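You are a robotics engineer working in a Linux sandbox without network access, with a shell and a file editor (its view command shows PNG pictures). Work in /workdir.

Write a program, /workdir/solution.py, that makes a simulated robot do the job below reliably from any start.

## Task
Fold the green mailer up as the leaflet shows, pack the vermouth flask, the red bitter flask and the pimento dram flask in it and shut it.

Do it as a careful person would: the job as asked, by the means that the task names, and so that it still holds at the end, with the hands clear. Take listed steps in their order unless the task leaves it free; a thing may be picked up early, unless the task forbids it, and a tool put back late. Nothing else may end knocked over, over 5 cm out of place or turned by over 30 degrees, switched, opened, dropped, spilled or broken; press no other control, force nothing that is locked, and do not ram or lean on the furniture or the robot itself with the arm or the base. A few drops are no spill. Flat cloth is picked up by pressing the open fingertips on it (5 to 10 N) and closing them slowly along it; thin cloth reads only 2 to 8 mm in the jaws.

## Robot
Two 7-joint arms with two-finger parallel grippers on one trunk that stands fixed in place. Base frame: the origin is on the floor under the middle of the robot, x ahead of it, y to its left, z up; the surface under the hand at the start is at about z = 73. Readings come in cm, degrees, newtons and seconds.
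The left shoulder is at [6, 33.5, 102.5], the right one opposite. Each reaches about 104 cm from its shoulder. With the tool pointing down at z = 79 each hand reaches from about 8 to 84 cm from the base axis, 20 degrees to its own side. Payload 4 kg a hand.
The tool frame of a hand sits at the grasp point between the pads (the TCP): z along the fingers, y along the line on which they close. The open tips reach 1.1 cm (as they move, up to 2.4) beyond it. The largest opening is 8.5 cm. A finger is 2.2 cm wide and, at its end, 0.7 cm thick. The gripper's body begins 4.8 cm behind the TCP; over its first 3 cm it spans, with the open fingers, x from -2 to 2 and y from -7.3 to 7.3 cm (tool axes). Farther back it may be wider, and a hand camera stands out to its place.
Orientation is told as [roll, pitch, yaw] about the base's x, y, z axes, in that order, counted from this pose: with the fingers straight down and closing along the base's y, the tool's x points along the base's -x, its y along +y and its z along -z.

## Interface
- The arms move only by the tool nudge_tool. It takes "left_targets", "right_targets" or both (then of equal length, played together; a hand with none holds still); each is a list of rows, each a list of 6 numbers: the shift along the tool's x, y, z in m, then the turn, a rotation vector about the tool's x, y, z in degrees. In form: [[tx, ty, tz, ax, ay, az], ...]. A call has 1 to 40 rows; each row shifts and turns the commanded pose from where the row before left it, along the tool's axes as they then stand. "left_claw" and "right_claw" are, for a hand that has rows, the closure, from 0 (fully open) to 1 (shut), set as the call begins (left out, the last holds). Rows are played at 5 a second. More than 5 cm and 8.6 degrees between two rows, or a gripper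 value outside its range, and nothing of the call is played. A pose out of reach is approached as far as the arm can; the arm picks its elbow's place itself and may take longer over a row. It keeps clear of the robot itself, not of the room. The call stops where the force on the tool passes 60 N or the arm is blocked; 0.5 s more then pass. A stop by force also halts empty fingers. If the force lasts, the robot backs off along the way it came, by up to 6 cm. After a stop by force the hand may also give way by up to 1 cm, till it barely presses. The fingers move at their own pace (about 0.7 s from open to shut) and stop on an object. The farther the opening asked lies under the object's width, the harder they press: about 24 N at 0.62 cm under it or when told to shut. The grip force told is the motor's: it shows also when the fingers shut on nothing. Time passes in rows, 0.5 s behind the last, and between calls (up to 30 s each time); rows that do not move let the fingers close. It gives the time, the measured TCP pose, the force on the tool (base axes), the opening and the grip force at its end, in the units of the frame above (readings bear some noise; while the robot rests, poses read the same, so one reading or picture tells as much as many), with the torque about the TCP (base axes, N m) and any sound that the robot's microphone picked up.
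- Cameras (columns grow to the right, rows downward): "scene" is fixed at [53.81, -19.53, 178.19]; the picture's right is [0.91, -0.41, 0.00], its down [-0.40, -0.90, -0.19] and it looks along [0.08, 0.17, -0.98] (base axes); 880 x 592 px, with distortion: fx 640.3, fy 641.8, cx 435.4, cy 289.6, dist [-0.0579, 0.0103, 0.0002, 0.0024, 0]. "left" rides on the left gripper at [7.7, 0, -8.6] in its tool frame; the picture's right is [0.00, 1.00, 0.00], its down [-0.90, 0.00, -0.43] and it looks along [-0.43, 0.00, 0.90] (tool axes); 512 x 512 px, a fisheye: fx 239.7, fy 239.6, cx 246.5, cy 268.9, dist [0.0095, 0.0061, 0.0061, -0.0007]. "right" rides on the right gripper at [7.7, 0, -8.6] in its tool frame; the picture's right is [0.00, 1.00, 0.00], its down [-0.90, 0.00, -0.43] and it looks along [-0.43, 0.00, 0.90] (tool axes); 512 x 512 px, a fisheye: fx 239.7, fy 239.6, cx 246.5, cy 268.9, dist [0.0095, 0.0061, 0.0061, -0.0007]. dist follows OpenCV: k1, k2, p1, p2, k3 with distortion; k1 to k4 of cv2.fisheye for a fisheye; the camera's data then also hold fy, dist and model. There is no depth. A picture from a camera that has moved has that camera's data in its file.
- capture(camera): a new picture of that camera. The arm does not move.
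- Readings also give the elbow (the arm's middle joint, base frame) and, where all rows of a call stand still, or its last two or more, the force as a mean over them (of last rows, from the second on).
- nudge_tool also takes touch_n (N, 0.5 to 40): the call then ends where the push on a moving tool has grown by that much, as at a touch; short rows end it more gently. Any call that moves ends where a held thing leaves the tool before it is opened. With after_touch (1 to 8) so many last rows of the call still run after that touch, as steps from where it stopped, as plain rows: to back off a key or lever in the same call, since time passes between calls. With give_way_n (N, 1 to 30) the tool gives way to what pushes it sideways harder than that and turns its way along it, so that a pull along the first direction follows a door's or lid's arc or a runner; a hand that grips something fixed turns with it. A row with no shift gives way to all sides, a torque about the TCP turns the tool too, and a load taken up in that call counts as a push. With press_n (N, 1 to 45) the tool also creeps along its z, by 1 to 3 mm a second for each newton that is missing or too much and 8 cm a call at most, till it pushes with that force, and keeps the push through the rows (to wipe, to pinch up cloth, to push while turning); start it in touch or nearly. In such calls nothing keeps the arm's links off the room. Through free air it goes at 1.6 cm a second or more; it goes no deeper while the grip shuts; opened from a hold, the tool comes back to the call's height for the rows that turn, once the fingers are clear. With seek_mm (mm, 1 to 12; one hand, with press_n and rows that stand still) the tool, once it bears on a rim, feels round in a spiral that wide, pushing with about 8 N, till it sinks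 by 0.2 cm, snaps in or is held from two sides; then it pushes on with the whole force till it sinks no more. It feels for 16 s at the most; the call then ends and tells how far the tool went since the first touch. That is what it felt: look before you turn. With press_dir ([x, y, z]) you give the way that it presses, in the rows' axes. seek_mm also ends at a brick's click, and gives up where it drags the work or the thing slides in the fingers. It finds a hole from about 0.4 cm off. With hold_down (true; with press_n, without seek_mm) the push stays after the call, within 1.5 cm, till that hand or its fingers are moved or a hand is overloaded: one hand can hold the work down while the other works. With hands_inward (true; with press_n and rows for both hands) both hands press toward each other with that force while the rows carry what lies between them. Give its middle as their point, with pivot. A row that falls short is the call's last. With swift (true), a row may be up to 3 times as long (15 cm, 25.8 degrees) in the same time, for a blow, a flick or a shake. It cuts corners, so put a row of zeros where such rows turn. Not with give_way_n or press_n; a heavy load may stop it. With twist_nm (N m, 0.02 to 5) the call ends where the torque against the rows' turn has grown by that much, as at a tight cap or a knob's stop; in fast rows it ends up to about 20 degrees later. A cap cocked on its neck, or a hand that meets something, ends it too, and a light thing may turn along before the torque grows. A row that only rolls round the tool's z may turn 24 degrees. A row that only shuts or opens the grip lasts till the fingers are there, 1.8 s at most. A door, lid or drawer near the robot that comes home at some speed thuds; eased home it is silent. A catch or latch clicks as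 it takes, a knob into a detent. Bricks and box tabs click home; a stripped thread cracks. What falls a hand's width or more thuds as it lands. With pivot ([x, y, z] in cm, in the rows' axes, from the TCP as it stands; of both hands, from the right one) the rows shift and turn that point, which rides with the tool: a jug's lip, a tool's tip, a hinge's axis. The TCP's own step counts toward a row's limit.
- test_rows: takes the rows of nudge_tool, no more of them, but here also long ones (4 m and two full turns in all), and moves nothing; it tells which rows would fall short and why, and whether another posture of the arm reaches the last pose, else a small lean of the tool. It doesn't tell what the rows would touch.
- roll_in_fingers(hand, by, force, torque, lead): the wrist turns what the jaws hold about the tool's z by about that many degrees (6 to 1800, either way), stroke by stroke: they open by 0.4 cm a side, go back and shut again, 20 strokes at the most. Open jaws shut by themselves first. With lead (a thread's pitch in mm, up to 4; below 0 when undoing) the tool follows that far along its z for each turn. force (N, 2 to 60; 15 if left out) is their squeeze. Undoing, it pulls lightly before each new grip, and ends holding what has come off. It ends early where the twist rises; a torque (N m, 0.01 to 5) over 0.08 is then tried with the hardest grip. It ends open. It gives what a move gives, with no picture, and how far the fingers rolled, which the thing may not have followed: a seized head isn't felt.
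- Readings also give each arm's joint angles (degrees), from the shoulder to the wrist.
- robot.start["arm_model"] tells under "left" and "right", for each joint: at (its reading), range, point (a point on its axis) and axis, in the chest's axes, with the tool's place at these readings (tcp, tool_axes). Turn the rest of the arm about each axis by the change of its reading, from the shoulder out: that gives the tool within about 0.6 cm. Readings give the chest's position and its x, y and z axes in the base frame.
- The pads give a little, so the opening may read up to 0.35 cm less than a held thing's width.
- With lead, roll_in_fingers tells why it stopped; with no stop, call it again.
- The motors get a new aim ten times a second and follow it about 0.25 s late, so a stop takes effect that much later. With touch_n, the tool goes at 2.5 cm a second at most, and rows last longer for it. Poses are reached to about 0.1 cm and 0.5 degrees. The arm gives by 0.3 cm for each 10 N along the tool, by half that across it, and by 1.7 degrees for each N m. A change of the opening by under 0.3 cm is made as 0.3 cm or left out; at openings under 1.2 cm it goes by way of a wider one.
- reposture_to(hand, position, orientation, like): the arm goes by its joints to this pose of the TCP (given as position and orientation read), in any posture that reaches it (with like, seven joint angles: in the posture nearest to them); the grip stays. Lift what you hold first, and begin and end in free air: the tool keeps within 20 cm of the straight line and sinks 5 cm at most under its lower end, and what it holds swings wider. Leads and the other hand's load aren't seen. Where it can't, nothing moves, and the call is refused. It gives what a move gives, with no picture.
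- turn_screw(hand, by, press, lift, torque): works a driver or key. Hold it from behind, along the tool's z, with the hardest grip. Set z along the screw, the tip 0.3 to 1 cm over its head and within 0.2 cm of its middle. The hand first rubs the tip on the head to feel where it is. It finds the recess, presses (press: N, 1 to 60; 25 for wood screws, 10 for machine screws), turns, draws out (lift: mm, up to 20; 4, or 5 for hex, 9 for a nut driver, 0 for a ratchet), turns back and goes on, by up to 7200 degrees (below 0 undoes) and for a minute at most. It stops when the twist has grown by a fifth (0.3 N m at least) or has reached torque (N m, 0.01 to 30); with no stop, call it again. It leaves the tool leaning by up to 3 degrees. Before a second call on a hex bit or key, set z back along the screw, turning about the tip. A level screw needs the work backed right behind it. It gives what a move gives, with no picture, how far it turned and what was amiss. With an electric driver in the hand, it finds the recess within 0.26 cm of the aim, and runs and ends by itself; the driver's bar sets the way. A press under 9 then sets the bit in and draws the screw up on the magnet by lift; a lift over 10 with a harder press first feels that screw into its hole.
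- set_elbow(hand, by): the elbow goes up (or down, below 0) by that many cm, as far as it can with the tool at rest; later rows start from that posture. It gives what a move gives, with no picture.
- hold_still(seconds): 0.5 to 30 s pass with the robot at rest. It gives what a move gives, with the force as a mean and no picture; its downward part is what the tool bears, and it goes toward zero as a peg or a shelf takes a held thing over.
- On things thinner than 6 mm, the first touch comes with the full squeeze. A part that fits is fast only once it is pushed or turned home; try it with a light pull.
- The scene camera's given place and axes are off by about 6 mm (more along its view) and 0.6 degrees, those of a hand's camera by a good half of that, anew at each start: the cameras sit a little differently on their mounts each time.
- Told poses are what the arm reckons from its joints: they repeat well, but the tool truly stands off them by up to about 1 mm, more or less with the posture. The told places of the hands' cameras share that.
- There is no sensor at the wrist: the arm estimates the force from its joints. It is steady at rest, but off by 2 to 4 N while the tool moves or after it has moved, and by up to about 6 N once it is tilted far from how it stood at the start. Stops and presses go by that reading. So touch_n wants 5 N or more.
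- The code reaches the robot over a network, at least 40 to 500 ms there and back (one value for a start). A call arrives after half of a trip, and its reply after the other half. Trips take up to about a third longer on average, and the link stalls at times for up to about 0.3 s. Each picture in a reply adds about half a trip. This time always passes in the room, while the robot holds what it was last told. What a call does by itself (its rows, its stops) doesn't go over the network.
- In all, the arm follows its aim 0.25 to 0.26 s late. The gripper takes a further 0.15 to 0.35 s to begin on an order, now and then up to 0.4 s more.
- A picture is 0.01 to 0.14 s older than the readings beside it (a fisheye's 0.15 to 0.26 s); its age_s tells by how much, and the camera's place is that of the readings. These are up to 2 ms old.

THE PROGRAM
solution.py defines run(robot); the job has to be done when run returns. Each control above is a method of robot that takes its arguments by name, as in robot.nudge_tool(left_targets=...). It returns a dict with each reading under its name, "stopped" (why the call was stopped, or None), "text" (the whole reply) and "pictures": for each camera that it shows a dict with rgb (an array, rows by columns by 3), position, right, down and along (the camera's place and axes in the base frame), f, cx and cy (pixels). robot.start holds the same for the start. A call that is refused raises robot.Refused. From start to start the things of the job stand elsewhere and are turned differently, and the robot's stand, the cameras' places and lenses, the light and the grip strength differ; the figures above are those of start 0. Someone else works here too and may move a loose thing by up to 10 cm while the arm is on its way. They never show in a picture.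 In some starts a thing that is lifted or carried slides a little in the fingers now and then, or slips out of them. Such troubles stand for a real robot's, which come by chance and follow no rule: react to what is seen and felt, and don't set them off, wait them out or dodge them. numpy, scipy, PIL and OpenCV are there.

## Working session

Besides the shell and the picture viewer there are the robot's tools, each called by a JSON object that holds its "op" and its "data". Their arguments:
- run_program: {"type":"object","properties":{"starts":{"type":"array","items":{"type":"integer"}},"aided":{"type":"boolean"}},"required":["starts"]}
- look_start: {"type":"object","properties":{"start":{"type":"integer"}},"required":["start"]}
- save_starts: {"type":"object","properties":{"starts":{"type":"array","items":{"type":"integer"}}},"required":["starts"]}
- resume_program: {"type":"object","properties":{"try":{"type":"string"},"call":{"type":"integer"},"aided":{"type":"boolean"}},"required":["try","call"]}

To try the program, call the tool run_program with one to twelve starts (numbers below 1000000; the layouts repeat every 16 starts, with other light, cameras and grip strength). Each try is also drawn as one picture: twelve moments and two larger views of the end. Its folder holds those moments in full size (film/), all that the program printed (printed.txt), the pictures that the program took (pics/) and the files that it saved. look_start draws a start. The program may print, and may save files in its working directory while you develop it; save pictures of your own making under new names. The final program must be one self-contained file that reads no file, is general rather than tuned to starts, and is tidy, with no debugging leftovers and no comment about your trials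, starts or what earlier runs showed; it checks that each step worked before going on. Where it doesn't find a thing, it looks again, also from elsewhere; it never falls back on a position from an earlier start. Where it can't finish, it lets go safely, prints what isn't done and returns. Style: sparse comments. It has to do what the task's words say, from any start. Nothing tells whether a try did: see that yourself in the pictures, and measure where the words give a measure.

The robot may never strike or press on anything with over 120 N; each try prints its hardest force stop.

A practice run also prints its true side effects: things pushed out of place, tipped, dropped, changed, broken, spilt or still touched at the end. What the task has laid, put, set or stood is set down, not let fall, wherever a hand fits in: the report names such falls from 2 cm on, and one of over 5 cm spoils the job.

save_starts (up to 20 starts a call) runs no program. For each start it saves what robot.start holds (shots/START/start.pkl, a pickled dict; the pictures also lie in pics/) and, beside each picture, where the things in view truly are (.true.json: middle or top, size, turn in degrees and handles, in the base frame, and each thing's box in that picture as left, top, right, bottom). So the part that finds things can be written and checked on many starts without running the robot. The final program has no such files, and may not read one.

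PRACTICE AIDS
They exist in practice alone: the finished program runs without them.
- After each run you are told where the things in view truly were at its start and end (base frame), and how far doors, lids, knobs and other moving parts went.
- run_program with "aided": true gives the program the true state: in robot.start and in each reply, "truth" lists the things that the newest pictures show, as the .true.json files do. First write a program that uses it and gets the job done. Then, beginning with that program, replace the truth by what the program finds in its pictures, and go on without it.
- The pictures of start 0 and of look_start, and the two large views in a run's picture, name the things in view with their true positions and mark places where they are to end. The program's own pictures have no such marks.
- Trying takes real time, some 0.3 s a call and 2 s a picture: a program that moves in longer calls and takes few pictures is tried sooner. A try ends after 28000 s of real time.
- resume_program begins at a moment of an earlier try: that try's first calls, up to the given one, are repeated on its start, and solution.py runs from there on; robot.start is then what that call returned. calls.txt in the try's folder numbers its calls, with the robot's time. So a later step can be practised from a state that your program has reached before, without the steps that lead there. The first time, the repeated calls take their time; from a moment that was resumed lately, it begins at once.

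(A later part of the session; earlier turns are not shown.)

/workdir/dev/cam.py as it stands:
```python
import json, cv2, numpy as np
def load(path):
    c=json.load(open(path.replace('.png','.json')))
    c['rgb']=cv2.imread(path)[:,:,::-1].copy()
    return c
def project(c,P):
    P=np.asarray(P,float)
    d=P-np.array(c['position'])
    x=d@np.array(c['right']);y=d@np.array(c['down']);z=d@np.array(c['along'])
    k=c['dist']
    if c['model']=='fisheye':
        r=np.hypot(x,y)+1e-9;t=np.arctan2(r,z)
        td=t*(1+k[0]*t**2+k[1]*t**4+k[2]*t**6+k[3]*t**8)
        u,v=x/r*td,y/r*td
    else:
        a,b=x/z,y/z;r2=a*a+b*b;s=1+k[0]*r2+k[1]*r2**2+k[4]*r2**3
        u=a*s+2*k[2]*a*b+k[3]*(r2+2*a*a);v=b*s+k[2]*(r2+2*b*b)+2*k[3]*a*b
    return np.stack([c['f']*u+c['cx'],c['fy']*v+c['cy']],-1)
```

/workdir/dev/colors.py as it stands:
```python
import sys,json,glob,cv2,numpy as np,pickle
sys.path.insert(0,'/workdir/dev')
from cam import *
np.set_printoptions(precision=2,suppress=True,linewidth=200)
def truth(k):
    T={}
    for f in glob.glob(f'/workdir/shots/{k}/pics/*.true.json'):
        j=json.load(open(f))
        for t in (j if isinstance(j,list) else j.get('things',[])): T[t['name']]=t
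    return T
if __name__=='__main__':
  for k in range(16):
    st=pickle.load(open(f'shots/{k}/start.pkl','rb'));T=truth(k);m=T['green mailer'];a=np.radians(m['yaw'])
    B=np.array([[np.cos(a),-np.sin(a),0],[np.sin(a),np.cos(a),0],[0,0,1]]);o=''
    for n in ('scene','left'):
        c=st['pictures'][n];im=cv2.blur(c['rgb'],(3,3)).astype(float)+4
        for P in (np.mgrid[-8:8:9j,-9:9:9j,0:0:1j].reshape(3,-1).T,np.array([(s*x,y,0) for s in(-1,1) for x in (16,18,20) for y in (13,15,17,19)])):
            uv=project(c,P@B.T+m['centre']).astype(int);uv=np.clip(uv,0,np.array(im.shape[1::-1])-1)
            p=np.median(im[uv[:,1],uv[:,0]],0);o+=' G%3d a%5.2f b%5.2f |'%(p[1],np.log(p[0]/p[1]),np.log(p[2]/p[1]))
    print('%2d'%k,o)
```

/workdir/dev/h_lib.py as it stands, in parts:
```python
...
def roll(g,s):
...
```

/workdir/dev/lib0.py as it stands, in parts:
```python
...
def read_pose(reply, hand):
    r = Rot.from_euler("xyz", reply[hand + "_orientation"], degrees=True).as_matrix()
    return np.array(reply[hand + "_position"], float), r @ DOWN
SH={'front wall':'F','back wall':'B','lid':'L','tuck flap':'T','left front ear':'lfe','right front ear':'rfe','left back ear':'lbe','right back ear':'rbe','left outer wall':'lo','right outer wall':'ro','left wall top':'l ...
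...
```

View /workdir/pics/a.jpg

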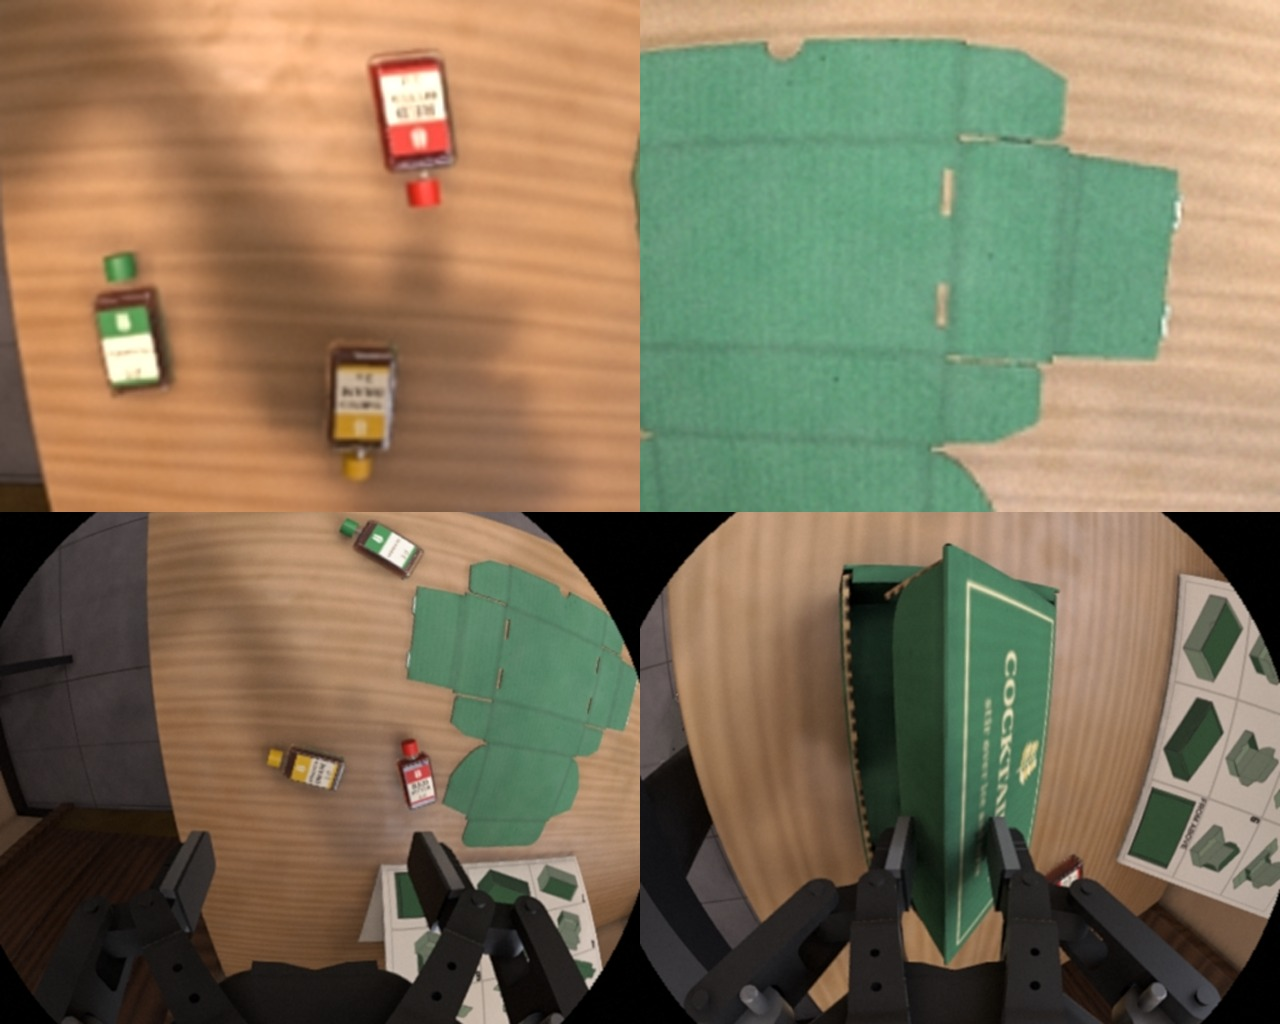

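```bash
cd /workdir && cat > dev/p1_geom.py <<'E'
"""Folds the mailer blank into a box, packs the three flasks in it and shuts it.

Lengths are in cm and angles in degrees. The mailer's frame has its origin on the table under
the middle of the base panel, Y toward the lid and X to the right as seen from the front wall.
"""
import math

import cv2
import numpy as np
from scipy.optimize import least_squares
from scipy.spatial.transform import Rotation

X, Y, Z = np.eye(3)
LEFT, RIGHT = -1, 1
SIDE = {LEFT: "left", RIGHT: "right"}
TABLE = 73.0
CARD = 0.3


class Failed(Exception):
    """A step did not work."""


def unit(v):
    return np.asarray(v, float) / np.linalg.norm(v)


def rot(axis, angle):
    return cv2.Rodrigues(unit(axis) * math.radians(angle))[0]


def rotvec(turn):
    return Rotation.from_matrix(turn).as_rotvec(degrees=True)


def wrap(angle):
    return (angle + 180) % 360 - 180


def cos_sin(angle):
    return math.cos(math.radians(angle)), math.sin(math.radians(angle))


# ---------------------------------------------------------------- the mailer

def mirrored(half):
    return half + [(-x, y) for x, y in reversed(half)]


def cutting_pattern():
    """Each panel's parent, a point on its crease, the way it extends and its corners."""
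    panels = {
        "base": (None, None, None, mirrored([(9.8, -5.9), (9.8, 5.9)])),
        "front": ("base", (0, -5.9), -Y, mirrored(
            [(0, -10.3), (0.8, -10.6), (1.1, -11.4), (9.5, -11.4), (9.5, -5.9)])),
        "back": ("base", (0, 5.9), Y, mirrored([(9.5, 5.9), (9.5, 11.4)])),
        "lid": ("back", (0, 11.4), Y, mirrored([(8.7, 11.4), (8.7, 22.85)])),
        "tuck": ("lid", (0, 22.85), Y, mirrored(
            [(8.25, 22.85), (8.25, 26.0), (7.98, 27.0), (7.25, 27.73), (6.25, 28.0)])),
    }
    ear = [(9.5, 6.2), (15.1, 6.2), (15.1, 9.8), (12.7, 11.2), (9.5, 11.3)]
    for s, side in SIDE.items():
        for name, parent, corners in (
            ("front ear", "front", [(x, -y) for x, y in ear]),
            ("back ear", "back", ear),
            ("outer", "base", [(9.8, -6.05), (15.35, -6.05), (15.35, 6.05), (9.8, 6.05)]),
            ("top", side + " outer", [(15.35, -5.75), (16, -5.75), (16, 5.75), (15.35, 5.75)]),
            ("inner", side + " top", [(16, -5.7), (21.55, -5.3), (21.55, 5.3), (16, 5.7)]),
            ("wing", "lid", [(8.7, 11.6), (10.5, 12.1), (12.0, 13.2), (13.05, 14.7),
                             (13.45, 16.5), (13.45, 20.7), (8.7, 22.3)]),
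        ):
            corners = [(s * x, y) for x, y in corners]
            panels[f"{side} {name}"] = (parent, corners[0], s * X, corners)
    return panels


def rim_points(corners, step=0.7):
    """Points all round a panel, anticlockwise."""
    ring = np.array(corners, float)
    if cv2.contourArea(ring.astype(np.float32), oriented=True) < 0:
        ring = ring[::-1]
    points = np.vstack([np.linspace(a, b, math.ceil(np.linalg.norm(b - a) / step), endpoint=False)
                        for a, b in zip(ring, np.roll(ring, -1, axis=0))])
    return np.column_stack([points, np.full(len(points), CARD / 2)])


PANELS = cutting_pattern()
RIMS = {name: rim_points(panel[3]) for name, panel in PANELS.items()}
RIM_ENDS = np.cumsum([len(rim) for rim in RIMS.values()])
FLAT = {name: 0.0 for name in PANELS if name != "base"}


def frame_of(state):
    return np.array([state["x"], state["y"], TABLE]), rot(Z, state["yaw"])


def rims_of(state):
    """Rim points and their panels' normals in the base frame, for a pose and crease angles."""
    placed = {"base": frame_of(state)}
    for name in FLAT:
        parent, crease, way, _ = PANELS[name]
        shift, turn = placed[parent]
        crease = np.array([*crease, CARD / 2])
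        fold = rot((way[1], -way[0], 0), state[name])
        placed[name] = shift + turn @ (crease - fold @ crease), turn @ fold
    points = np.vstack([RIMS[n] @ placed[n][1].T + placed[n][0] for n in PANELS])
    normals = np.repeat([placed[n][1][:, 2] for n in PANELS], np.diff(RIM_ENDS, prepend=0), axis=0)
    return points, normals


E
cat > dev/p2_vision.py <<'E'
# ---------------------------------------------------------------- pictures

def sample(image, pixels):
    pixels = pixels.astype(np.float32)
    return cv2.remap(image, pixels[..., 0], pixels[..., 1], cv2.INTER_LINEAR)


class View:
    """A picture, with its pixels told apart as green card, wood or neither."""

    def __init__(self, camera, picture, mounts):
        self.camera, self.picture, self.mounts = camera, picture, mounts
        self.place = np.array(picture["position"], float)
        self.axes = np.column_stack([picture[k] for k in ("right", "down", "along")])
        rgb = cv2.GaussianBlur(np.asarray(picture["rgb"], np.float32), (0, 0), 0.7)
        self.colour = np.log(rgb + 5)
        red, green, blue = np.moveaxis(self.colour, 2, 0)
        warm, light = red - blue, rgb[..., 1]
        self.green = np.where(warm < 0.95, np.clip((2 * green - red - blue) / 0.66, 0, 1), 0)
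        wood_warm = np.percentile(warm[(light > 55) & (self.green < 0.3)], 70)
        wood = (warm > 0.62 * wood_warm) & (warm < wood_warm + 0.3) & (self.green < 0.4)
        self.wood = (wood & (light > 0.36 * np.median(light[wood & (light > 55)]))).astype(np.float32)
        self.votes = (self.green > 0.5) - self.wood

    def project(self, points):
        mount = self.mounts[self.camera]
        local = ((points - self.place) @ self.axes - mount[:3]) @ cv2.Rodrigues(np.radians(mount[3:]))[0]
        x, y, z = np.moveaxis(local, -1, 0)
        k = self.picture["dist"]
        if self.picture["model"] == "fisheye":
            r = np.hypot(x, y) + 1e-9
            t = np.minimum(np.arctan2(r, z), 1.5)
            t = t * (1 + t**2 * (k[0] + t**2 * (k[1] + t**2 * (k[2] + t**2 * k[3]))))
            u, v = x * t / r, y * t / r
        else:
            a, b = x / z, y / z
            q = a * a + b * b
            gain = 1 + q * (k[0] + q * (k[1] + q * k[4]))
            u = a * gain + 2 * k[2] * a * b + k[3] * (q + 2 * a * a)
            v = b * gain + 2 * k[3] * a * b + k[2] * (q + 2 * b * b)
        p = self.picture
        return np.stack([p["f"] * u + p["cx"], p["fy"] * v + p["cy"]], -1)

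    def faces(self, rims):
        """Which face of the card each rim point shows to the camera."""
        points, normals = rims
        return np.sign(np.einsum("ij,ij->i", self.place - points, normals))[:, None]

    def outline(self, rims, faces):
        return self.project(rims[0] + rims[1] * faces * CARD / 2)

    def silhouette(self, pixels):
        mask = np.zeros(self.green.shape, np.uint8)
        for ring in np.split(np.rint(pixels * 8).astype(np.int32), RIM_ENDS[:-1]):
            cv2.fillPoly(mask, [ring], 1, shift=3)
        return mask

    def agreement(self, rims):
        """Green less wood under the model, in square cm."""
        mask = self.silhouette(self.outline(rims, self.faces(rims)))
        scale = np.linalg.norm(rims[0][:RIM_ENDS[0]].mean(0) - self.place) / self.picture["f"]
        return cv2.mean(self.votes, mask)[0] * cv2.countNonZero(mask) * scale**2

    def edges(self, rims, reach):
        """Pairs points of the model's silhouette with the nearest edge from green to wood."""
        faces = self.faces(rims)
        pixels = self.outline(rims, faces)
        mask = self.silhouette(pixels).astype(np.float32)
        ahead = np.vstack([np.roll(ring, -1, 0) - np.roll(ring, 1, 0)
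                           for ring in np.split(pixels, RIM_ENDS[:-1])])
        out = ahead[:, ::-1] * (-1, 1) * faces / (np.linalg.norm(ahead, axis=1, keepdims=True) + 1e-9)
        steps = np.arange(-reach - 3, reach + 3.1, 0.5)
        lines = pixels[:, None] + steps[None, :, None] * out[:, None]
        covered, middle = sample(mask, lines), len(steps) // 2
        on_edge = (covered[:, middle + 4:middle + 7].max(1) < 0.1) & (covered[:, middle - 5] > 0.9)
        green, wood = sample(self.green, lines), sample(self.wood, lines)
        inside, outside = green[:, :-11], green[:, 11:]
        level = (inside + outside) / 2
        before, after = green[:, 5:-6] - level, green[:, 6:-5] - level
        found = (inside > 0.55) & (wood[:, 11:] > 0.9) & (before >= 0) & (after < 0)
        offset = np.where(found, steps[5:-6] + 0.5 * before / np.maximum(before - after, 1e-6), 99)
        offset = offset[np.arange(len(offset)), np.abs(offset).argmin(1)]
        paired = on_edge & (offset < 99)
        wrong = (wood[:, middle - 6] > 0.9) | (green[:, middle + 6] > 0.7)
        return {"index": np.flatnonzero(paired), "faces": faces[paired], "out": out[paired],
                "target": (pixels + offset[:, None] * out)[paired],
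                "close": int(np.sum(on_edge & (np.abs(offset) < 2))),
                "wrong": int(np.sum(on_edge & wrong & (np.abs(offset) >= 2)))}


def agreement(views, state):
    rims = rims_of(state)
    return sum(view.agreement(rims) for view in views)


def search(views, state, spans, rounds=3):
    """Coarse fit: tries each free value over its span in turn, then ever nearer."""
    best = agreement(views, state)
    for scale in 0.4 ** np.arange(rounds):
        for name, span in spans.items():
            for change in sorted(np.linspace(-span, span, 9) * scale + state[name] - state[name],
                                 key=abs)[1:]:
                pass
            middle = state[name]
            for change in (0.25, -0.25, 0.5, -0.5, 0.75, -0.75, 1, -1):
                trial = {**state, name: middle + change * span * scale}
                score = agreement(views, trial)
                if score > best + 0.3:
                    state, best = trial, score
    return state


def refine(views, state, spreads, calibrate=False):
    """Fine fit to the edges, also of the cameras' mounts if asked. Gives the state and its support."""
    names, mounts = list(spreads), views[0].mounts
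    cameras = sorted({view.camera for view in views}) if calibrate else []
    start = np.array([state[n] for n in names] + [0.0] * 6 * len(cameras))
    spread = np.array([spreads[n] for n in names] + [0.3] * 6 * len(cameras))

    def unpack(values):
        for i, camera in enumerate(cameras):
            mounts[camera] = values[len(names) + 6 * i:][:6].copy()
        return {**state, **dict(zip(names, values))}

    def residuals(values):
        points, normals = rims_of(unpack(values))
        errors = np.concatenate([
            np.sum((view.outline((points[p["index"]], normals[p["index"]]), p["faces"])
                    - p["target"]) * p["out"], axis=1) for view, p in zip(views, pairs)])
        errors = errors / (1 + (errors / tolerance) ** 2) ** 0.4
        return np.concatenate([errors, (values - start) / spread])

    values = np.concatenate([start[:len(names)], *(mounts[c] for c in cameras)])
    for reach, tolerance in ((9, 4.0), (5, 2.0), (3, 1.0), (3, 1.0)):
        rims = rims_of(unpack(values))
        pairs = [view.edges(rims, reach) for view in views]
        values = least_squares(residuals, values, x_scale=spread, max_nfev=6).x
    close, wrong = (sum(p[key] for p in pairs) for key in ("close", "wrong"))
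    return unpack(values), close / (close + wrong + 10)


def grid(origin, turn, half, step):
    """Points of a plane as an image; columns run along its x, rows along its y."""
    xs, ys = (np.arange(-h, h + step / 2, step) for h in half)
    return origin + xs[None, :, None] * turn[:, 0] + ys[:, None, None] * turn[:, 1]


ROOM = grid(np.array([52.0, 8.0, TABLE]), np.eye(3), (46, 62), 0.5)


def table_map(views, layer):
    return np.max([sample(getattr(view, layer), view.project(ROOM)) for view in views], axis=0)


def find_blank(views):
    green = cv2.morphologyEx((table_map(views, "green") > 0.6).astype(np.uint8), cv2.MORPH_OPEN,
                             np.ones((9, 9), np.uint8))
    count, labels, stats, _ = cv2.connectedComponentsWithStats(green)
    if count < 2:
        return None, 0
    middle = ROOM[labels == 1 + stats[1:, cv2.CC_STAT_AREA].argmax()].mean(0)
    guesses = []
    for yaw in range(-270, 90, 10):
        x, y, _ = middle - rot(Z, yaw) @ (4.3 * Y)
        guesses.append({**FLAT, "x": x, "y": y, "yaw": yaw})
    guesses.sort(key=lambda state: -agreement(views, state))
    found = [search(views, state, {"x": 4, "y": 4, "yaw": 10}) for state in guesses[:4]]
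    best = max(found, key=lambda state: agreement(views, state))
    return refine(views, best, {"x": 3, "y": 3, "yaw": 10}, calibrate=True)


E
python3 - <<'E'
import re
p='/workdir/dev/p2_vision.py';s=open(p).read()
a=s.index("            for change in sorted(");b=s.index("            middle = state[name]")
open(p,'w').write(s[:a]+s[b:])
E
cat > dev/v.py <<'E'
import sys,json,glob,pickle,time
sys.path.insert(0,'/workdir/dev')
exec(open('/workdir/dev/p1_geom.py').read()+open('/workdir/dev/p2_vision.py').read())
from colors import truth
np.set_printoptions(precision=2,suppress=True,linewidth=200)
def mounts0(): return {c:np.zeros(6) for c in ('scene','left','right')}
def start_views(k):
    st=pickle.load(open(f'/workdir/shots/{k}/start.pkl','rb'));m=mounts0()
    return [View(c,st['pictures'][c],m) for c in m]
def draw(view,state,classes=False):
    im=np.asarray(view.picture['rgb'])[:,:,::-1].copy()
    im=(255*(im/255.)**0.8).astype(np.uint8)
    if classes: im=(im*0.6+100*np.dstack([view.wood*0,view.green>0.5,view.wood])).astype(np.uint8)
    if state:
        r=rims_of(state);px=view.outline(r,view.faces(r))
        for ring in np.split(np.rint(px*8).astype(np.int32),RIM_ENDS[:-1]): cv2.polylines(im,[ring],True,(255,0,255),1,cv2.LINE_AA,3)
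        for t in view.edges(r,3)['target']: cv2.circle(im,tuple(np.rint(t).astype(int)),1,(0,255,255),-1)
    return im
def sheet(ims,cols,name='a',sc=1):
    H=max(i.shape[0] for i in ims);W=max(i.shape[1] for i in ims);rows=-(-len(ims)//cols)
    out=np.zeros((rows*H,cols*W,3),np.uint8)
    for k,im in enumerate(ims): out[k//cols*H:k//cols*H+im.shape[0],k%cols*W:k%cols*W+im.shape[1]]=im
    if sc!=1: out=cv2.resize(out,None,fx=sc,fy=sc,interpolation=cv2.INTER_AREA)
    cv2.imwrite(f'/workdir/pics/{name}.jpg',out,[1,90])
E
cat > dev/t1.py <<'E'
from v import *
res={}
for k in range(16):
    t=time.time();V=start_views(k);s,sup=find_blank(V);m=truth(k)['green mailer']
    r=rims_of(s);e=[v.edges(r,3) for v in V]
    rms=[np.sqrt(np.mean(np.sum((v.outline((r[0][p['index']],r[1][p['index']]),p['faces'])-p['target'])*p['out'],1)**2)) for v,p in zip(V,e)]
    print(k,'err %.2f %.2f %.1f sup %.2f'%(s['x']-m['centre'][0],s['y']-m['centre'][1],wrap(s['yaw']-m['yaw']),sup),[(p['close'],p['wrong']) for p in e],np.array(rms),V[0].mounts['left'],'%.1fs'%(time.time()-t))
    res[k]=(s,V[0].mounts)
pickle.dump(res,open('/workdir/dev/fits.pkl','wb'))
E
cd dev && python3 t1.py
```

```text
0 err 0.13 0.24 -0.3 sup 0.98 [(207, 0), (215, 0), (221, 0)] [0.86 0.78 0.6 ] [ 0.42  0.24 -0.48 -0.06  0.13  0.1 ] 1.3s
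1 err -0.05 0.09 0.3 sup 0.98 [(227, 0), (217, 0), (174, 0)] [0.81 0.82 0.82] [ 0.62  0.43 -0.73 -0.13  0.06 -0.09] 1.3s
2 err 0.35 0.56 -0.1 sup 0.98 [(180, 0), (170, 0), (184, 0)] [0.8  0.71 0.61] [ 0.31  0.57 -0.46 -0.33  0.19 -0.03] 1.1s
3 err 0.38 0.38 0.4 sup 0.98 [(207, 0), (180, 5), (169, 0)] [0.84 0.89 0.76] [ 0.63  0.42 -0.09  0.28 -0.07 -0.06] 1.1s
4 err 0.32 0.24 0.1 sup 0.98 [(199, 0), (236, 3), (219, 0)] [0.87 0.74 0.74] [ 0.72  0.72  0.21 -0.15  0.18 -0.16] 1.0s
5 err -0.01 0.57 0.3 sup 0.96 [(173, 4), (181, 6), (125, 2)] [0.8  0.82 0.86] [ 0.47  0.39 -0.67  0.06  0.26 -0.07] 1.0s
6 err 0.18 0.58 -0.4 sup 0.98 [(198, 0), (179, 0), (203, 0)] [0.78 0.84 0.58] [ 0.43  0.51 -0.35 -0.01 -0.01  0.18] 1.0s
7 err 0.00 0.53 0.4 sup 0.99 [(221, 0), (230, 0), (224, 0)] [0.8  0.84 0.67] [ 0.4   0.36 -1.02  0.33 -0.18 -0.12] 1.0s
8 err 0.24 0.06 0.1 sup 0.96 [(171, 7), (169, 4), (203, 4)] [0.95 0.78 0.7 ] [ 0.29  0.37  0.09 -0.13  0.37 -0.12] 1.0s
9 err -0.47 -0.11 0.1 sup 0.98 [(222, 0), (220, 0), (180, 1)] [0.77 0.85 0.74] [ 0.41  0.22 -0.39  0.11  0.1  -0.11] 1.0s
10 err 0.18 0.29 -0.6 sup 0.96 [(209, 4), (195, 5), (216, 5)] [0.73 0.88 0.62] [ 0.35  0.57 -0.71 -0.01  0.03  0.02] 1.1s
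11 err 0.39 0.02 0.2 sup 0.98 [(220, 0), (212, 0), (205, 0)] [0.85 0.88 0.67] [ 0.47  0.6  -0.7  -0.43  0.11 -0.22] 1.1s
12 err -0.05 0.35 0.4 sup 0.96 [(203, 5), (214, 4), (142, 3)] [0.82 0.73 0.76] [ 0.65  0.17 -0.28 -0.02  0.2  -0.14] 1.0s
13 err 0.07 0.73 0.3 sup 0.99 [(219, 0), (219, 0), (230, 0)] [0.8  0.72 0.65] [ 0.33  0.61 -0.63 -0.21  0.    0.16] 1.0s
14 err 0.07 0.03 -0.4 sup 0.98 [(219, 0), (216, 0), (170, 0)] [0.81 0.87 0.71] [ 0.16  0.19 -0.08  0.35  0.37 -0.09] 1.0s
15 err -0.06 0.85 -0.3 sup 0.98 [(167, 0), (187, 2), (140, 0)] [0.88 0.83 0.73] [ 0.28  0.59 -0.11 -0.34  0.02 -0.05] 1.0s
```

```bash
cd /workdir/dev && cat > t2.py <<'E'
from v import *
res=pickle.load(open('fits.pkl','rb'))
P=np.vstack(list(RIMS.values()));acc=[[] for _ in P];ims=[]
for k in range(16):
    V=start_views(k);s,m=res[k];V[0].mounts.update(m);r=rims_of(s);o,B=frame_of(s)
    G=grid(o+Z*0.3+B@(8*Y),B,(23.5,21.5),0.04)
    for v in V[1:]:
        p=v.edges(r,3);e=-np.sum((v.outline((r[0][p['index']],r[1][p['index']]),p['faces'])-p['target'])*p['out'],1)
        for i,x in zip(p['index'],e): acc[i].append(x*np.linalg.norm(r[0][i]-v.place)/240)
    if k in (0,1,2,4,6,7,9,11,13,14): ims.append(sample(V[1].picture['rgb'],V[1].project(G)))
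for c in ('scene','left','right'): print(c,np.mean([res[k][1][c] for k in res],0),np.std([res[k][1][c] for k in res],0))
im=np.median(ims,0).astype(np.uint8)[:,:,::-1].copy()
q=lambda p:(int(round((p[0]+23.5)/0.04)),int(round((p[1]+13.5)/0.04)))
for p,a in zip(P,acc):
    cv2.circle(im,q(p),1,(255,0,255),-1)
for j,(p,a) in enumerate(zip(P,acc)):
    if len(a)>8 and j%2==0: cv2.putText(im,'%d'%round(100*np.median(a)),(q(p)[0]+3,q(p)[1]-3),0,0.42,(0,0,0),1,cv2.LINE_AA)
cv2.imwrite('/workdir/pics/a.jpg',im,[1,92])
E
python3 t2.py
```

```text
scene [ 0.1   0.03 -1.    0.19 -0.17  0.14] [0.13 0.22 0.24 0.37 0.24 0.13]
left [ 0.43  0.44 -0.4  -0.04  0.11 -0.05] [0.15 0.16 0.33 0.22 0.14 0.11]
right [-0.18  0.25 -0.54 -0.1   0.22  0.07] [0.2  0.17 0.29 0.15 0.18 0.16]
```

View /workdir/pics/a.jpg

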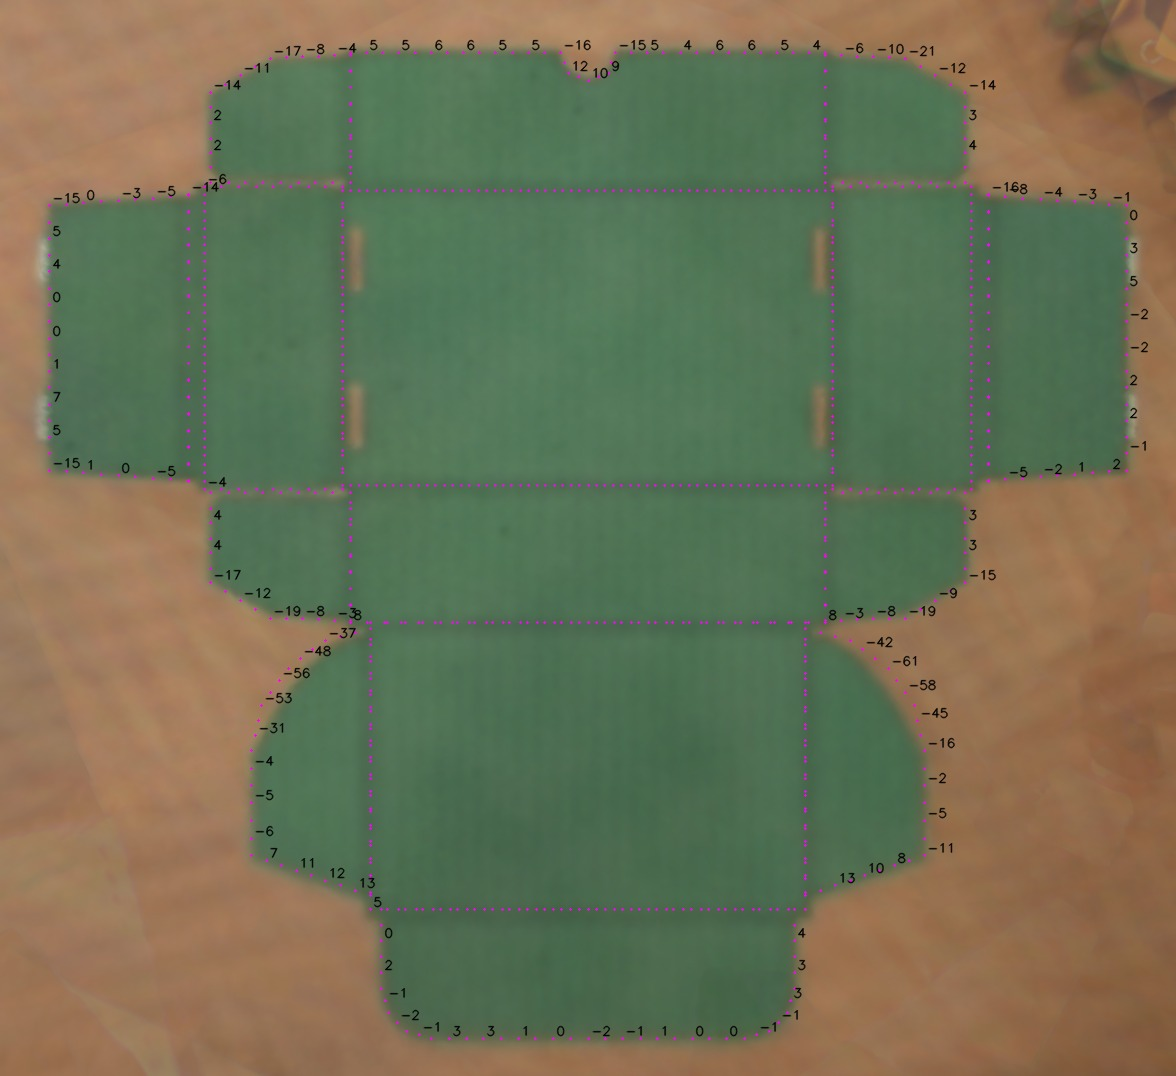

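```bash
cd /workdir/dev && cat > t3.py <<'E'
from v import *
T=truth(1)
for n,t in T.items(): print(n,{k:v for k,v in t.items() if k not in('name',)})
print({k:v for k,v in pickle.load(open('/workdir/shots/1/start.pkl','rb'))['pictures']['left'].items() if k!='rgb'})
E
python3 t3.py | cut -c1-330
```

```text
green mailer {'centre': [42.6, 16.0, 73.1], 'size': [19.6, 11.8, 0.3], 'yaw': -94.0, 'tilt': 0, 'foot_top_z': [73.0, 73.3], 'box': [116, 146, 231, 226]}
vermouth flask {'centre': [31.9, -9.3, 74.1], 'size': [4.0, 8.6, 2.2], 'yaw': 152.0, 'tilt': 0, 'foot_top_z': [73.0, 75.2], 'box': [33, 129, 79, 174]}
green mailer inside {'top': [43.0, 16.0, 73.3], 'size': [15.2, 9.1], 'yaw': -94.0}
red bitter flask {'centre': [57.6, -3.6, 74.1], 'size': [4.0, 8.6, 2.2], 'yaw': 110.0, 'tilt': 0, 'foot_top_z': [73.0, 75.2], 'box': [83, 246, 113, 287]}
pimento dram flask {'centre': [56.7, -16.8, 74.1], 'size': [4.0, 8.6, 2.2], 'yaw': 165.0, 'tilt': 0, 'foot_top_z': [73.0, 75.2], 'box': [39, 251, 69, 275]}
green mailer right inner wall {'centre': [41.4, -2.7, 73.1], 'handles': [[41.3, -4.6, 73.1]], 'moves': 'turns', 'axis': [-1.0, 0.06, 0.0], 'pivot': [41.5, 0.0, 73.1], 'now': 0.0, 'shut_open': [90.0, 0.0], 'box': [68, 158, 108, 221]}
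green mailer right wall top {'centre': [41.6, 0.4, 73.1], 'moves': 'turns', 'axis': [-1.0, 0.06, 0.0], 'pivot': [41.6, 0.7, 73.1], 'now': 0.0, 'shut_open': [90.0, 0.0], 'box': [89, 158, 109, 218]}
green mailer right back ear {'centre': [50.3, 3.4, 73.1], 'handles': [[49.8, 1.4, 73.1]], 'moves': 'turns', 'axis': [-1.0, 0.06, 0.0], 'pivot': [50.7, 6.0, 73.1], 'now': 0.0, 'shut_open': [90.0, 0.0], 'box': [104, 218, 132, 245]}
green mailer right lid wing {'centre': [59.1, 4.2, 73.1], 'handles': [[60.3, 2.4, 73.1]], 'moves': 'turns', 'axis': [-1.0, 0.06, 0.0], 'pivot': [59.0, 6.3, 73.1], 'now': 0.0, 'shut_open': [90.0, 0.0], 'box': [119, 246, 141, 293]}
green mailer right outer wall {'centre': [41.8, 3.5, 73.1], 'moves': 'turns', 'axis': [-1.0, 0.06, 0.0], 'pivot': [41.9, 6.2, 73.1], 'now': -0.0, 'shut_open': [90.0, 0.0], 'box': [90, 152, 133, 221]}
green mailer left outer wall {'centre': [43.4, 28.6, 73.1], 'moves': 'turns', 'axis': [1.0, -0.06, 0.0], 'pivot': [43.2, 25.8, 73.1], 'now': -0.0, 'shut_open': [90.0, 0.0], 'box': [228, 154, 265, 224]}
green mailer left wall top {'centre': [43.5, 31.7, 73.1], 'moves': 'turns', 'axis': [1.0, -0.06, 0.0], 'pivot': [43.5, 31.3, 73.1], 'now': 0.0, 'shut_open': [90.0, 0.0], 'box': [258, 158, 269, 221]}
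green mailer left back ear {'centre': [51.8, 27.6, 73.1], 'handles': [[51.6, 29.7, 73.1]], 'moves': 'turns', 'axis': [1.0, -0.06, 0.0], 'pivot': [51.9, 24.9, 73.1], 'now': 0.0, 'shut_open': [90.0, 0.0], 'box': [225, 222, 257, 249]}
green mailer left inner wall {'centre': [43.7, 34.7, 73.1], 'handles': [[43.9, 36.6, 73.1]], 'moves': 'turns', 'axis': [1.0, -0.06, 0.0], 'pivot': [43.6, 32.0, 73.1], 'now': 0.0, 'shut_open': [90.0, 0.0], 'box': [262, 158, 302, 223]}
green mailer left front ear {'centre': [34.8, 28.6, 73.1], 'handles': [[35.3, 30.7, 73.1]], 'moves': 'turns', 'axis': [1.0, -0.06, 0.0], 'pivot': [34.4, 26.0, 73.1], 'now': -0.0, 'shut_open': [90.0, 0.0], 'box': [229, 124, 264, 154]}
green mailer back wall {'centre': [51.2, 15.5, 73.1], 'moves': 'turns', 'axis': [-0.06, -1.0, 0.0], 'pivot': [48.4, 15.7, 73.1], 'now': -0.0, 'shut_open': [90.0, 0.0], 'box': [126, 214, 227, 251]}
{'position': array([ 38.54,  28.47, 114.65]), 'right': array([-0.,  1.,  0.]), 'down': array([0.9 , 0.  , 0.43]), 'along': array([ 0.43,  0.  , -0.9 ]), 'f': 239.7, 'cx': 246.5, 'cy': 268.9, 'fy': 239.6, 'dist': array([ 0.01,  0.01,  0.01, -0.  ]), 'model': 'fisheye', 'age_s': 0.22}
```

```bash
cd /workdir/dev && cat > t3.py <<'E'
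from v import *
res=pickle.load(open('fits.pkl','rb'))
D={}
for k in range(16):
    V=start_views(k);W=start_views(k);W[0].mounts.update(res[k][1])
    for v,w in zip(V,W):
        j=json.load(open(f'/workdir/shots/{k}/pics/000_{v.camera}.true.json'));T={t['name']:t for t in (j if isinstance(j,list) else j['things'])}
        if 'green mailer' not in T: continue
        m=T['green mailer'];C=np.array([(x,y,z) for x in(-9.8,9.8) for y in(-5.9,5.9) for z in(0,.3)])
        o,B=frame_of(dict(x=m['centre'][0],y=m['centre'][1],yaw=m['yaw']));p=v.project(o+C@B.T)
        o,B=frame_of(res[k][0]);q=w.project(o+C@B.T)
        D.setdefault(v.camera,[]).append(np.r_[np.r_[p.min(0),p.max(0)]-m['box'],np.r_[q.min(0),q.max(0)]-m['box'],p.max(0)-p.min(0)])
for c in D: print(c,len(D[c]),np.mean(D[c],0),np.std(D[c],0)[:8])
V=start_views(1);v=V[1];im=v.picture['rgb'][:,:,::-1].copy();S=5
im=cv2.resize(im[110:330,60:310],None,fx=S,fy=S,interpolation=cv2.INTER_CUBIC)
m=truth(1)['green mailer'];s={**FLAT,'x':42.6,'y':16.0,'yaw':-93.7};r=rims_of(s)
for p in v.outline(r,v.faces(r)): cv2.circle(im,tuple(np.rint((p-(60,110)+0.5)*S).astype(int)),1,(255,0,255),-1)
cv2.imwrite('/workdir/pics/a.jpg',im,[1,90])
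E
python3 t3.py
```

```text
scene 16 [ -0.63  -0.93  -1.13  -1.24   0.4    0.48  -1.29  -1.07 114.88 101.5 ] [3.53 5.6  3.36 5.05 0.44 0.38 0.65 0.54]
left 16 [  6.47   4.74  -2.54  -3.31   6.88   4.32  -3.93  -5.04 130.49 104.7 ] [5.77 6.64 3.45 6.73 4.91 6.9  2.42 5.96]
right 16 [13.19 14.15 -6.82 -5.97 12.52 15.1  -8.68 -6.71 73.36 93.95] [6.86 5.14 4.12 4.28 7.25 4.91 3.96 4.31]
```

View /workdir/pics/a.jpg

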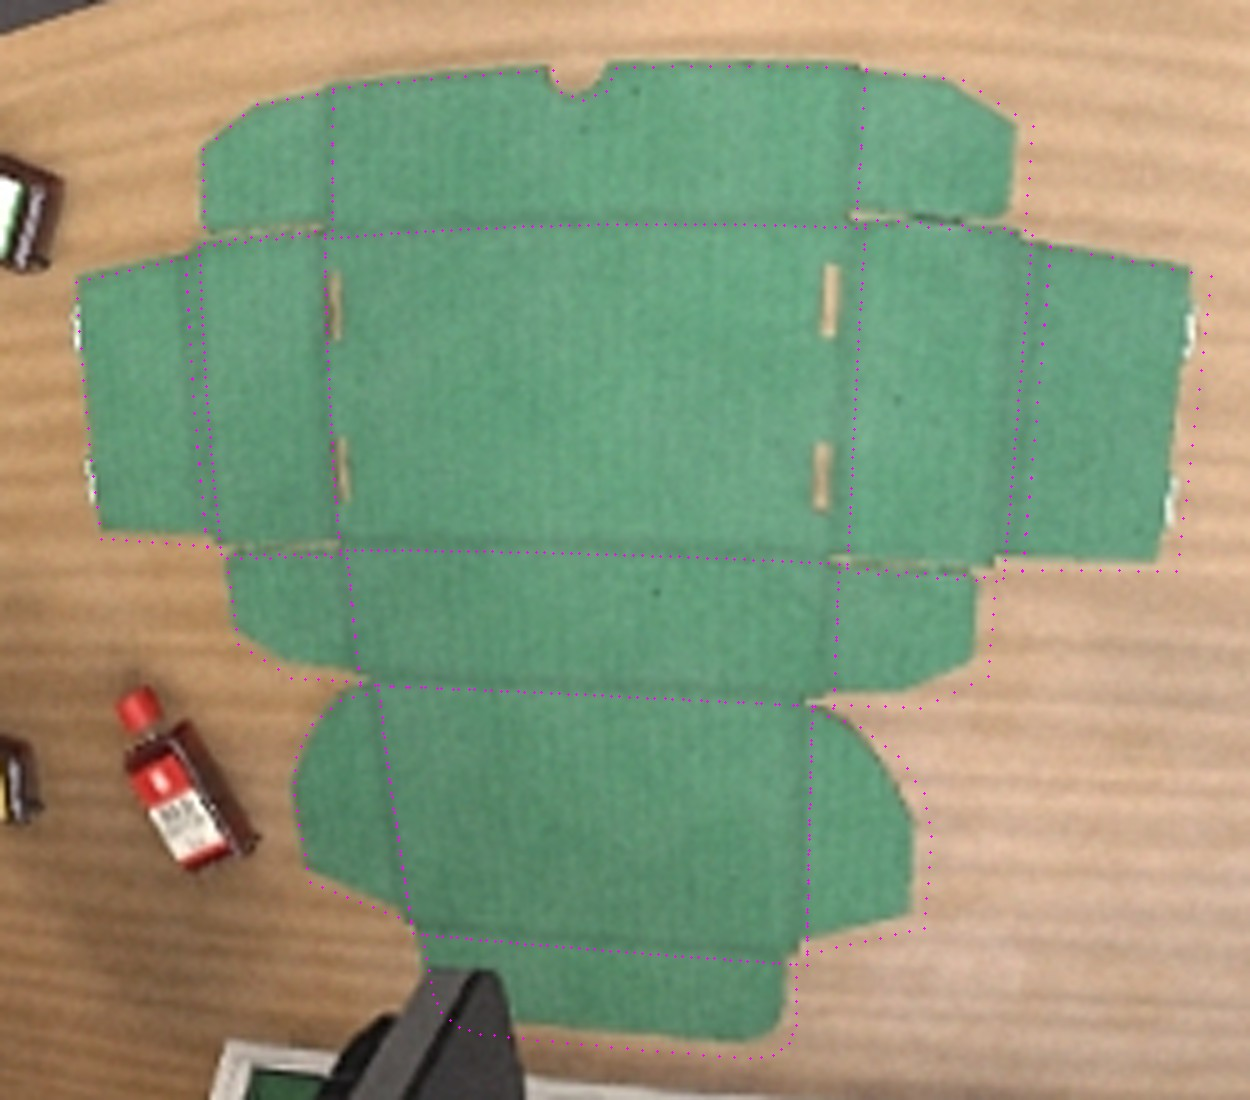

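```bash
cd /workdir/dev && cat > t3.py <<'E'
from v import *
D={}
for k in range(16):
    T=truth(k);m=T['green mailer'];c=np.array(m['centre']);num=den=0;B=rot(Z,m['yaw'])
    for n,t in T.items():
        if 'pivot' in t and ('inner' in n or 'top' in n):
            d=B.T@(np.array(t['centre'])-c);num+=d[0]*d[1];den+=d[0]**2
    if den: B=B@rot(Z,np.degrees(num/den))
    for n,t in T.items():
        if 'pivot' in t:
            key=n[13:].replace('left ','').replace('right ','').replace('front ','').replace('back ','')
            h=t.get('handles',[t['centre']])[0]
            D.setdefault(key,[]).append(np.abs(np.r_[(B.T@(t['pivot']-c))[:2],(B.T@(t['centre']-c))[:2],(B.T@(h-c))[:2]]))
for k in D: print(k,len(D[k]),np.mean(D[k],0))
res=pickle.load(open('fits.pkl','rb'))
mean={c:np.mean([res[k][1][c] for k in res],0) for c in ('scene','left','right')}
ims=[]
for k in (0,1,2,3,4,6,7,9,11,13,14,15):
    V=start_views(k);s,m=res[k];V[0].mounts.update({c:m[c]-mean[c] for c in m});t=truth(k)['green mailer']['centre']
    for v in V[1:]:
        w=View(v.camera,v.picture,v.mounts);s2=s
        # centre each picture on the blank, keeping its scale
        for it in range(3):
            r=rims_of(s2);p=w.edges(r,9)
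            f=lambda x:(lambda r:np.sum((w.outline((r[0][p['index']],r[1][p['index']]),p['faces'])-p['target'])*p['out'],1))(rims_of({**s2,'x':x[0],'y':x[1],'yaw':x[2]}))
            x=least_squares(f,[s2['x'],s2['y'],s2['yaw']]).x;s2={**s2,'x':x[0],'y':x[1],'yaw':x[2]}
        o,B=frame_of(s2);G=grid(o+Z*0.3+B@(8*Y),B,(23.5,21.5),0.025)
        if v.camera=='left': im=sample(v.picture['rgb'],v.project(G));ims+=[im,im[:,::-1]]
im=np.median(ims,0)[:,900:].astype(np.float32)
np.save('/tmp/avg.npy',im)
L=np.log(im+5);g=(2*L[...,1]-L[...,0]-L[...,2])/0.66
q=lambda x,y:(int(round((x+1)/0.025)),int(round((y+13.5)/0.025)))
def cross(a,b):
    P=np.linspace(a,b,400);v=np.array([g[q(*p)[1],q(*p)[0]] for p in P]);lv=(v[0]+v[-1])/2;return P[np.argmax(v<lv)].round(2)
def dark(a,b,w):
    P=np.linspace(a,b,200);v=np.array([np.mean([L[q(*(p+np.array(w)*t))[1],q(*(p+np.array(w)*t))[0],1] for t in np.linspace(-1,1,21)]) for p in P]);v-=np.linspace(v[0],v[-1],200);wt=np.maximum(-v-0.3*(-v).max(),0);return ((P*wt[:,None]).sum(0)/wt.sum()).round(2)
print('creases',dark((5,-7),(5,-5),(2,0)),dark((5,5),(5,7),(2,0)),dark((4,10.4),(4,12.4),(2,0)),dark((4,21.8),(4,23.8),(2,0)),dark((8.7,0),(10.7,0),(0,1)),dark((14.3,0),(16.8,0),(0,3)),dark((7.6,17),(9.6,17),(0,3)),dark((8.4,-8.6),(10.4,-8.6),(0,2)))
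print('edges',[list(cross(a,b)) for a,b in (((5,-10),(5,-12.5)),((20,0),(22.5,0)),((14,-7.5),(16,-7.5)),((14,7.5),(16,7.5)),((2,27),(2,29)),((7,24.5),(9.3,24.5)),((12,18.5),(14.3,18.5)))])
c=cv2.findContours((g>0.5).astype(np.uint8),cv2.RETR_EXTERNAL,cv2.CHAIN_APPROX_NONE)[0];c=max(c,key=len)
print(' '.join('(%.2f,%.2f)'%(x*0.025-1,y*0.025-13.5) for x,y in cv2.approxPolyDP(c,2.6,True)[:,0]))
E
python3 t3.py | sed 's/np.float64//g'
```

```text
wall 28 [0.03 5.89 0.04 8.65 0.04 8.65]
ear 41 [ 9.48  8.73 12.09  8.52 14.19  8.12]
outer wall 24 [ 9.82  0.03 12.59  0.03 12.59  0.03]
wall top 21 [15.33  0.04 15.69  0.04 15.69  0.04]
inner wall 18 [16.02  0.04 18.72  0.02 20.64  0.04]
lid wing 23 [ 8.7  16.97 10.72 17.3  12.51 18.56]
lid 14 [ 0.04 11.4   0.05 17.13  0.05 17.13]
tuck flap 6 [ 0.06 22.86  0.06 25.28  0.07 26.9 ]
creases [ 5.   -5.87] [5.   5.91] [ 4.   11.34] [ 4.   22.75] [9.86 0.  ] [15.69  0.  ] [ 8.7 17. ] [ 9.62 -8.6 ]
edges [[(5.0), (-11.37)], [(21.32), (0.0)], [(14.94), (-7.5)], [(14.94), (7.5)], [(2.0), (27.62)], [(8.22), (24.5)], [(13.16), (18.5)]]
(12.48,-10.93) (10.50,-11.10) (9.78,-11.05) (9.33,-11.30) (4.85,-11.32) (4.55,-11.22) (3.70,-11.32) (1.58,-11.30) (1.15,-11.20) (0.90,-10.70) (0.58,-10.35) (0.18,-10.18) (-0.17,-10.18) (-0.57,-10.35) (-1.00,-10.95) (-0.97,27.58) (2.05,27.50) (2.10,27.58) (5.88,27.62) (6.40,27.58) (7.28,27.23) (7.72,26.70) (8.10,26.00) (8.12,23.20) (8.20,22.98) (8.58,22.65) (8.83,22.15) (9.95,21.60) (10.15,21.65) (10.50,21.43) (12.40,20.85) (13.03,20.48) (13.23,20.10) (13.18,19.40) (13.28,18.75) (13.18,18.50) (13.25,17.60) (13.15,16.45) (11.62,13.78) (10.80,12.95) (10.53,12.48) (10.45,12.53) (9.78,12.05) (9.05,11.78) (8.93,11.65) (8.95,11.48) (9.85,11.08) (11.45,11.03) (12.70,10.83) (14.58,9.70) (14.90,9.38) (14.98,8.15) (14.90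,6.70) (14.35,6.18) (14.48,6.08) (14.55,6.12) (14.62,6.03) (15.12,5.93) (15.07,5.88) (15.48,5.57) (15.93,5.45) (19.20,5.28) (20.23,5.32) (20.98,5.23) (21.23,4.98) (21.38,4.12) (21.30,3.90) (21.38,3.40) (21.25,3.12) (21.35,2.55) (21.25,0.48) (21.33,-0.05) (21.25,-0.27) (21.28,-1.67) (21.40,-2.12) (21.30,-2.62) (21.35,-3.25) (21.25,-3.32) (21.30,-4.12) (21.12,-4.57) (21.20,-4.75) (21.15,-5.10) (20.88,-5.22) (20.00,-5.22) (18.75,-5.45) (18.35,-5.38) (18.15,-5.50) (17.20,-5.40) (16.85,-5.52) (15.93,-5.50) (15.40,-5.65) (15.28,-5.88) (15.15,-5.85) (14.93,-6.02) (14.25,-6.05) (14.25,-6.20) (14.60,-6.35) (14.90,-6.85) (14.93,-8.20) (14.85,-8.50) (14.95,-9.43) (14.60,-9.75)
```

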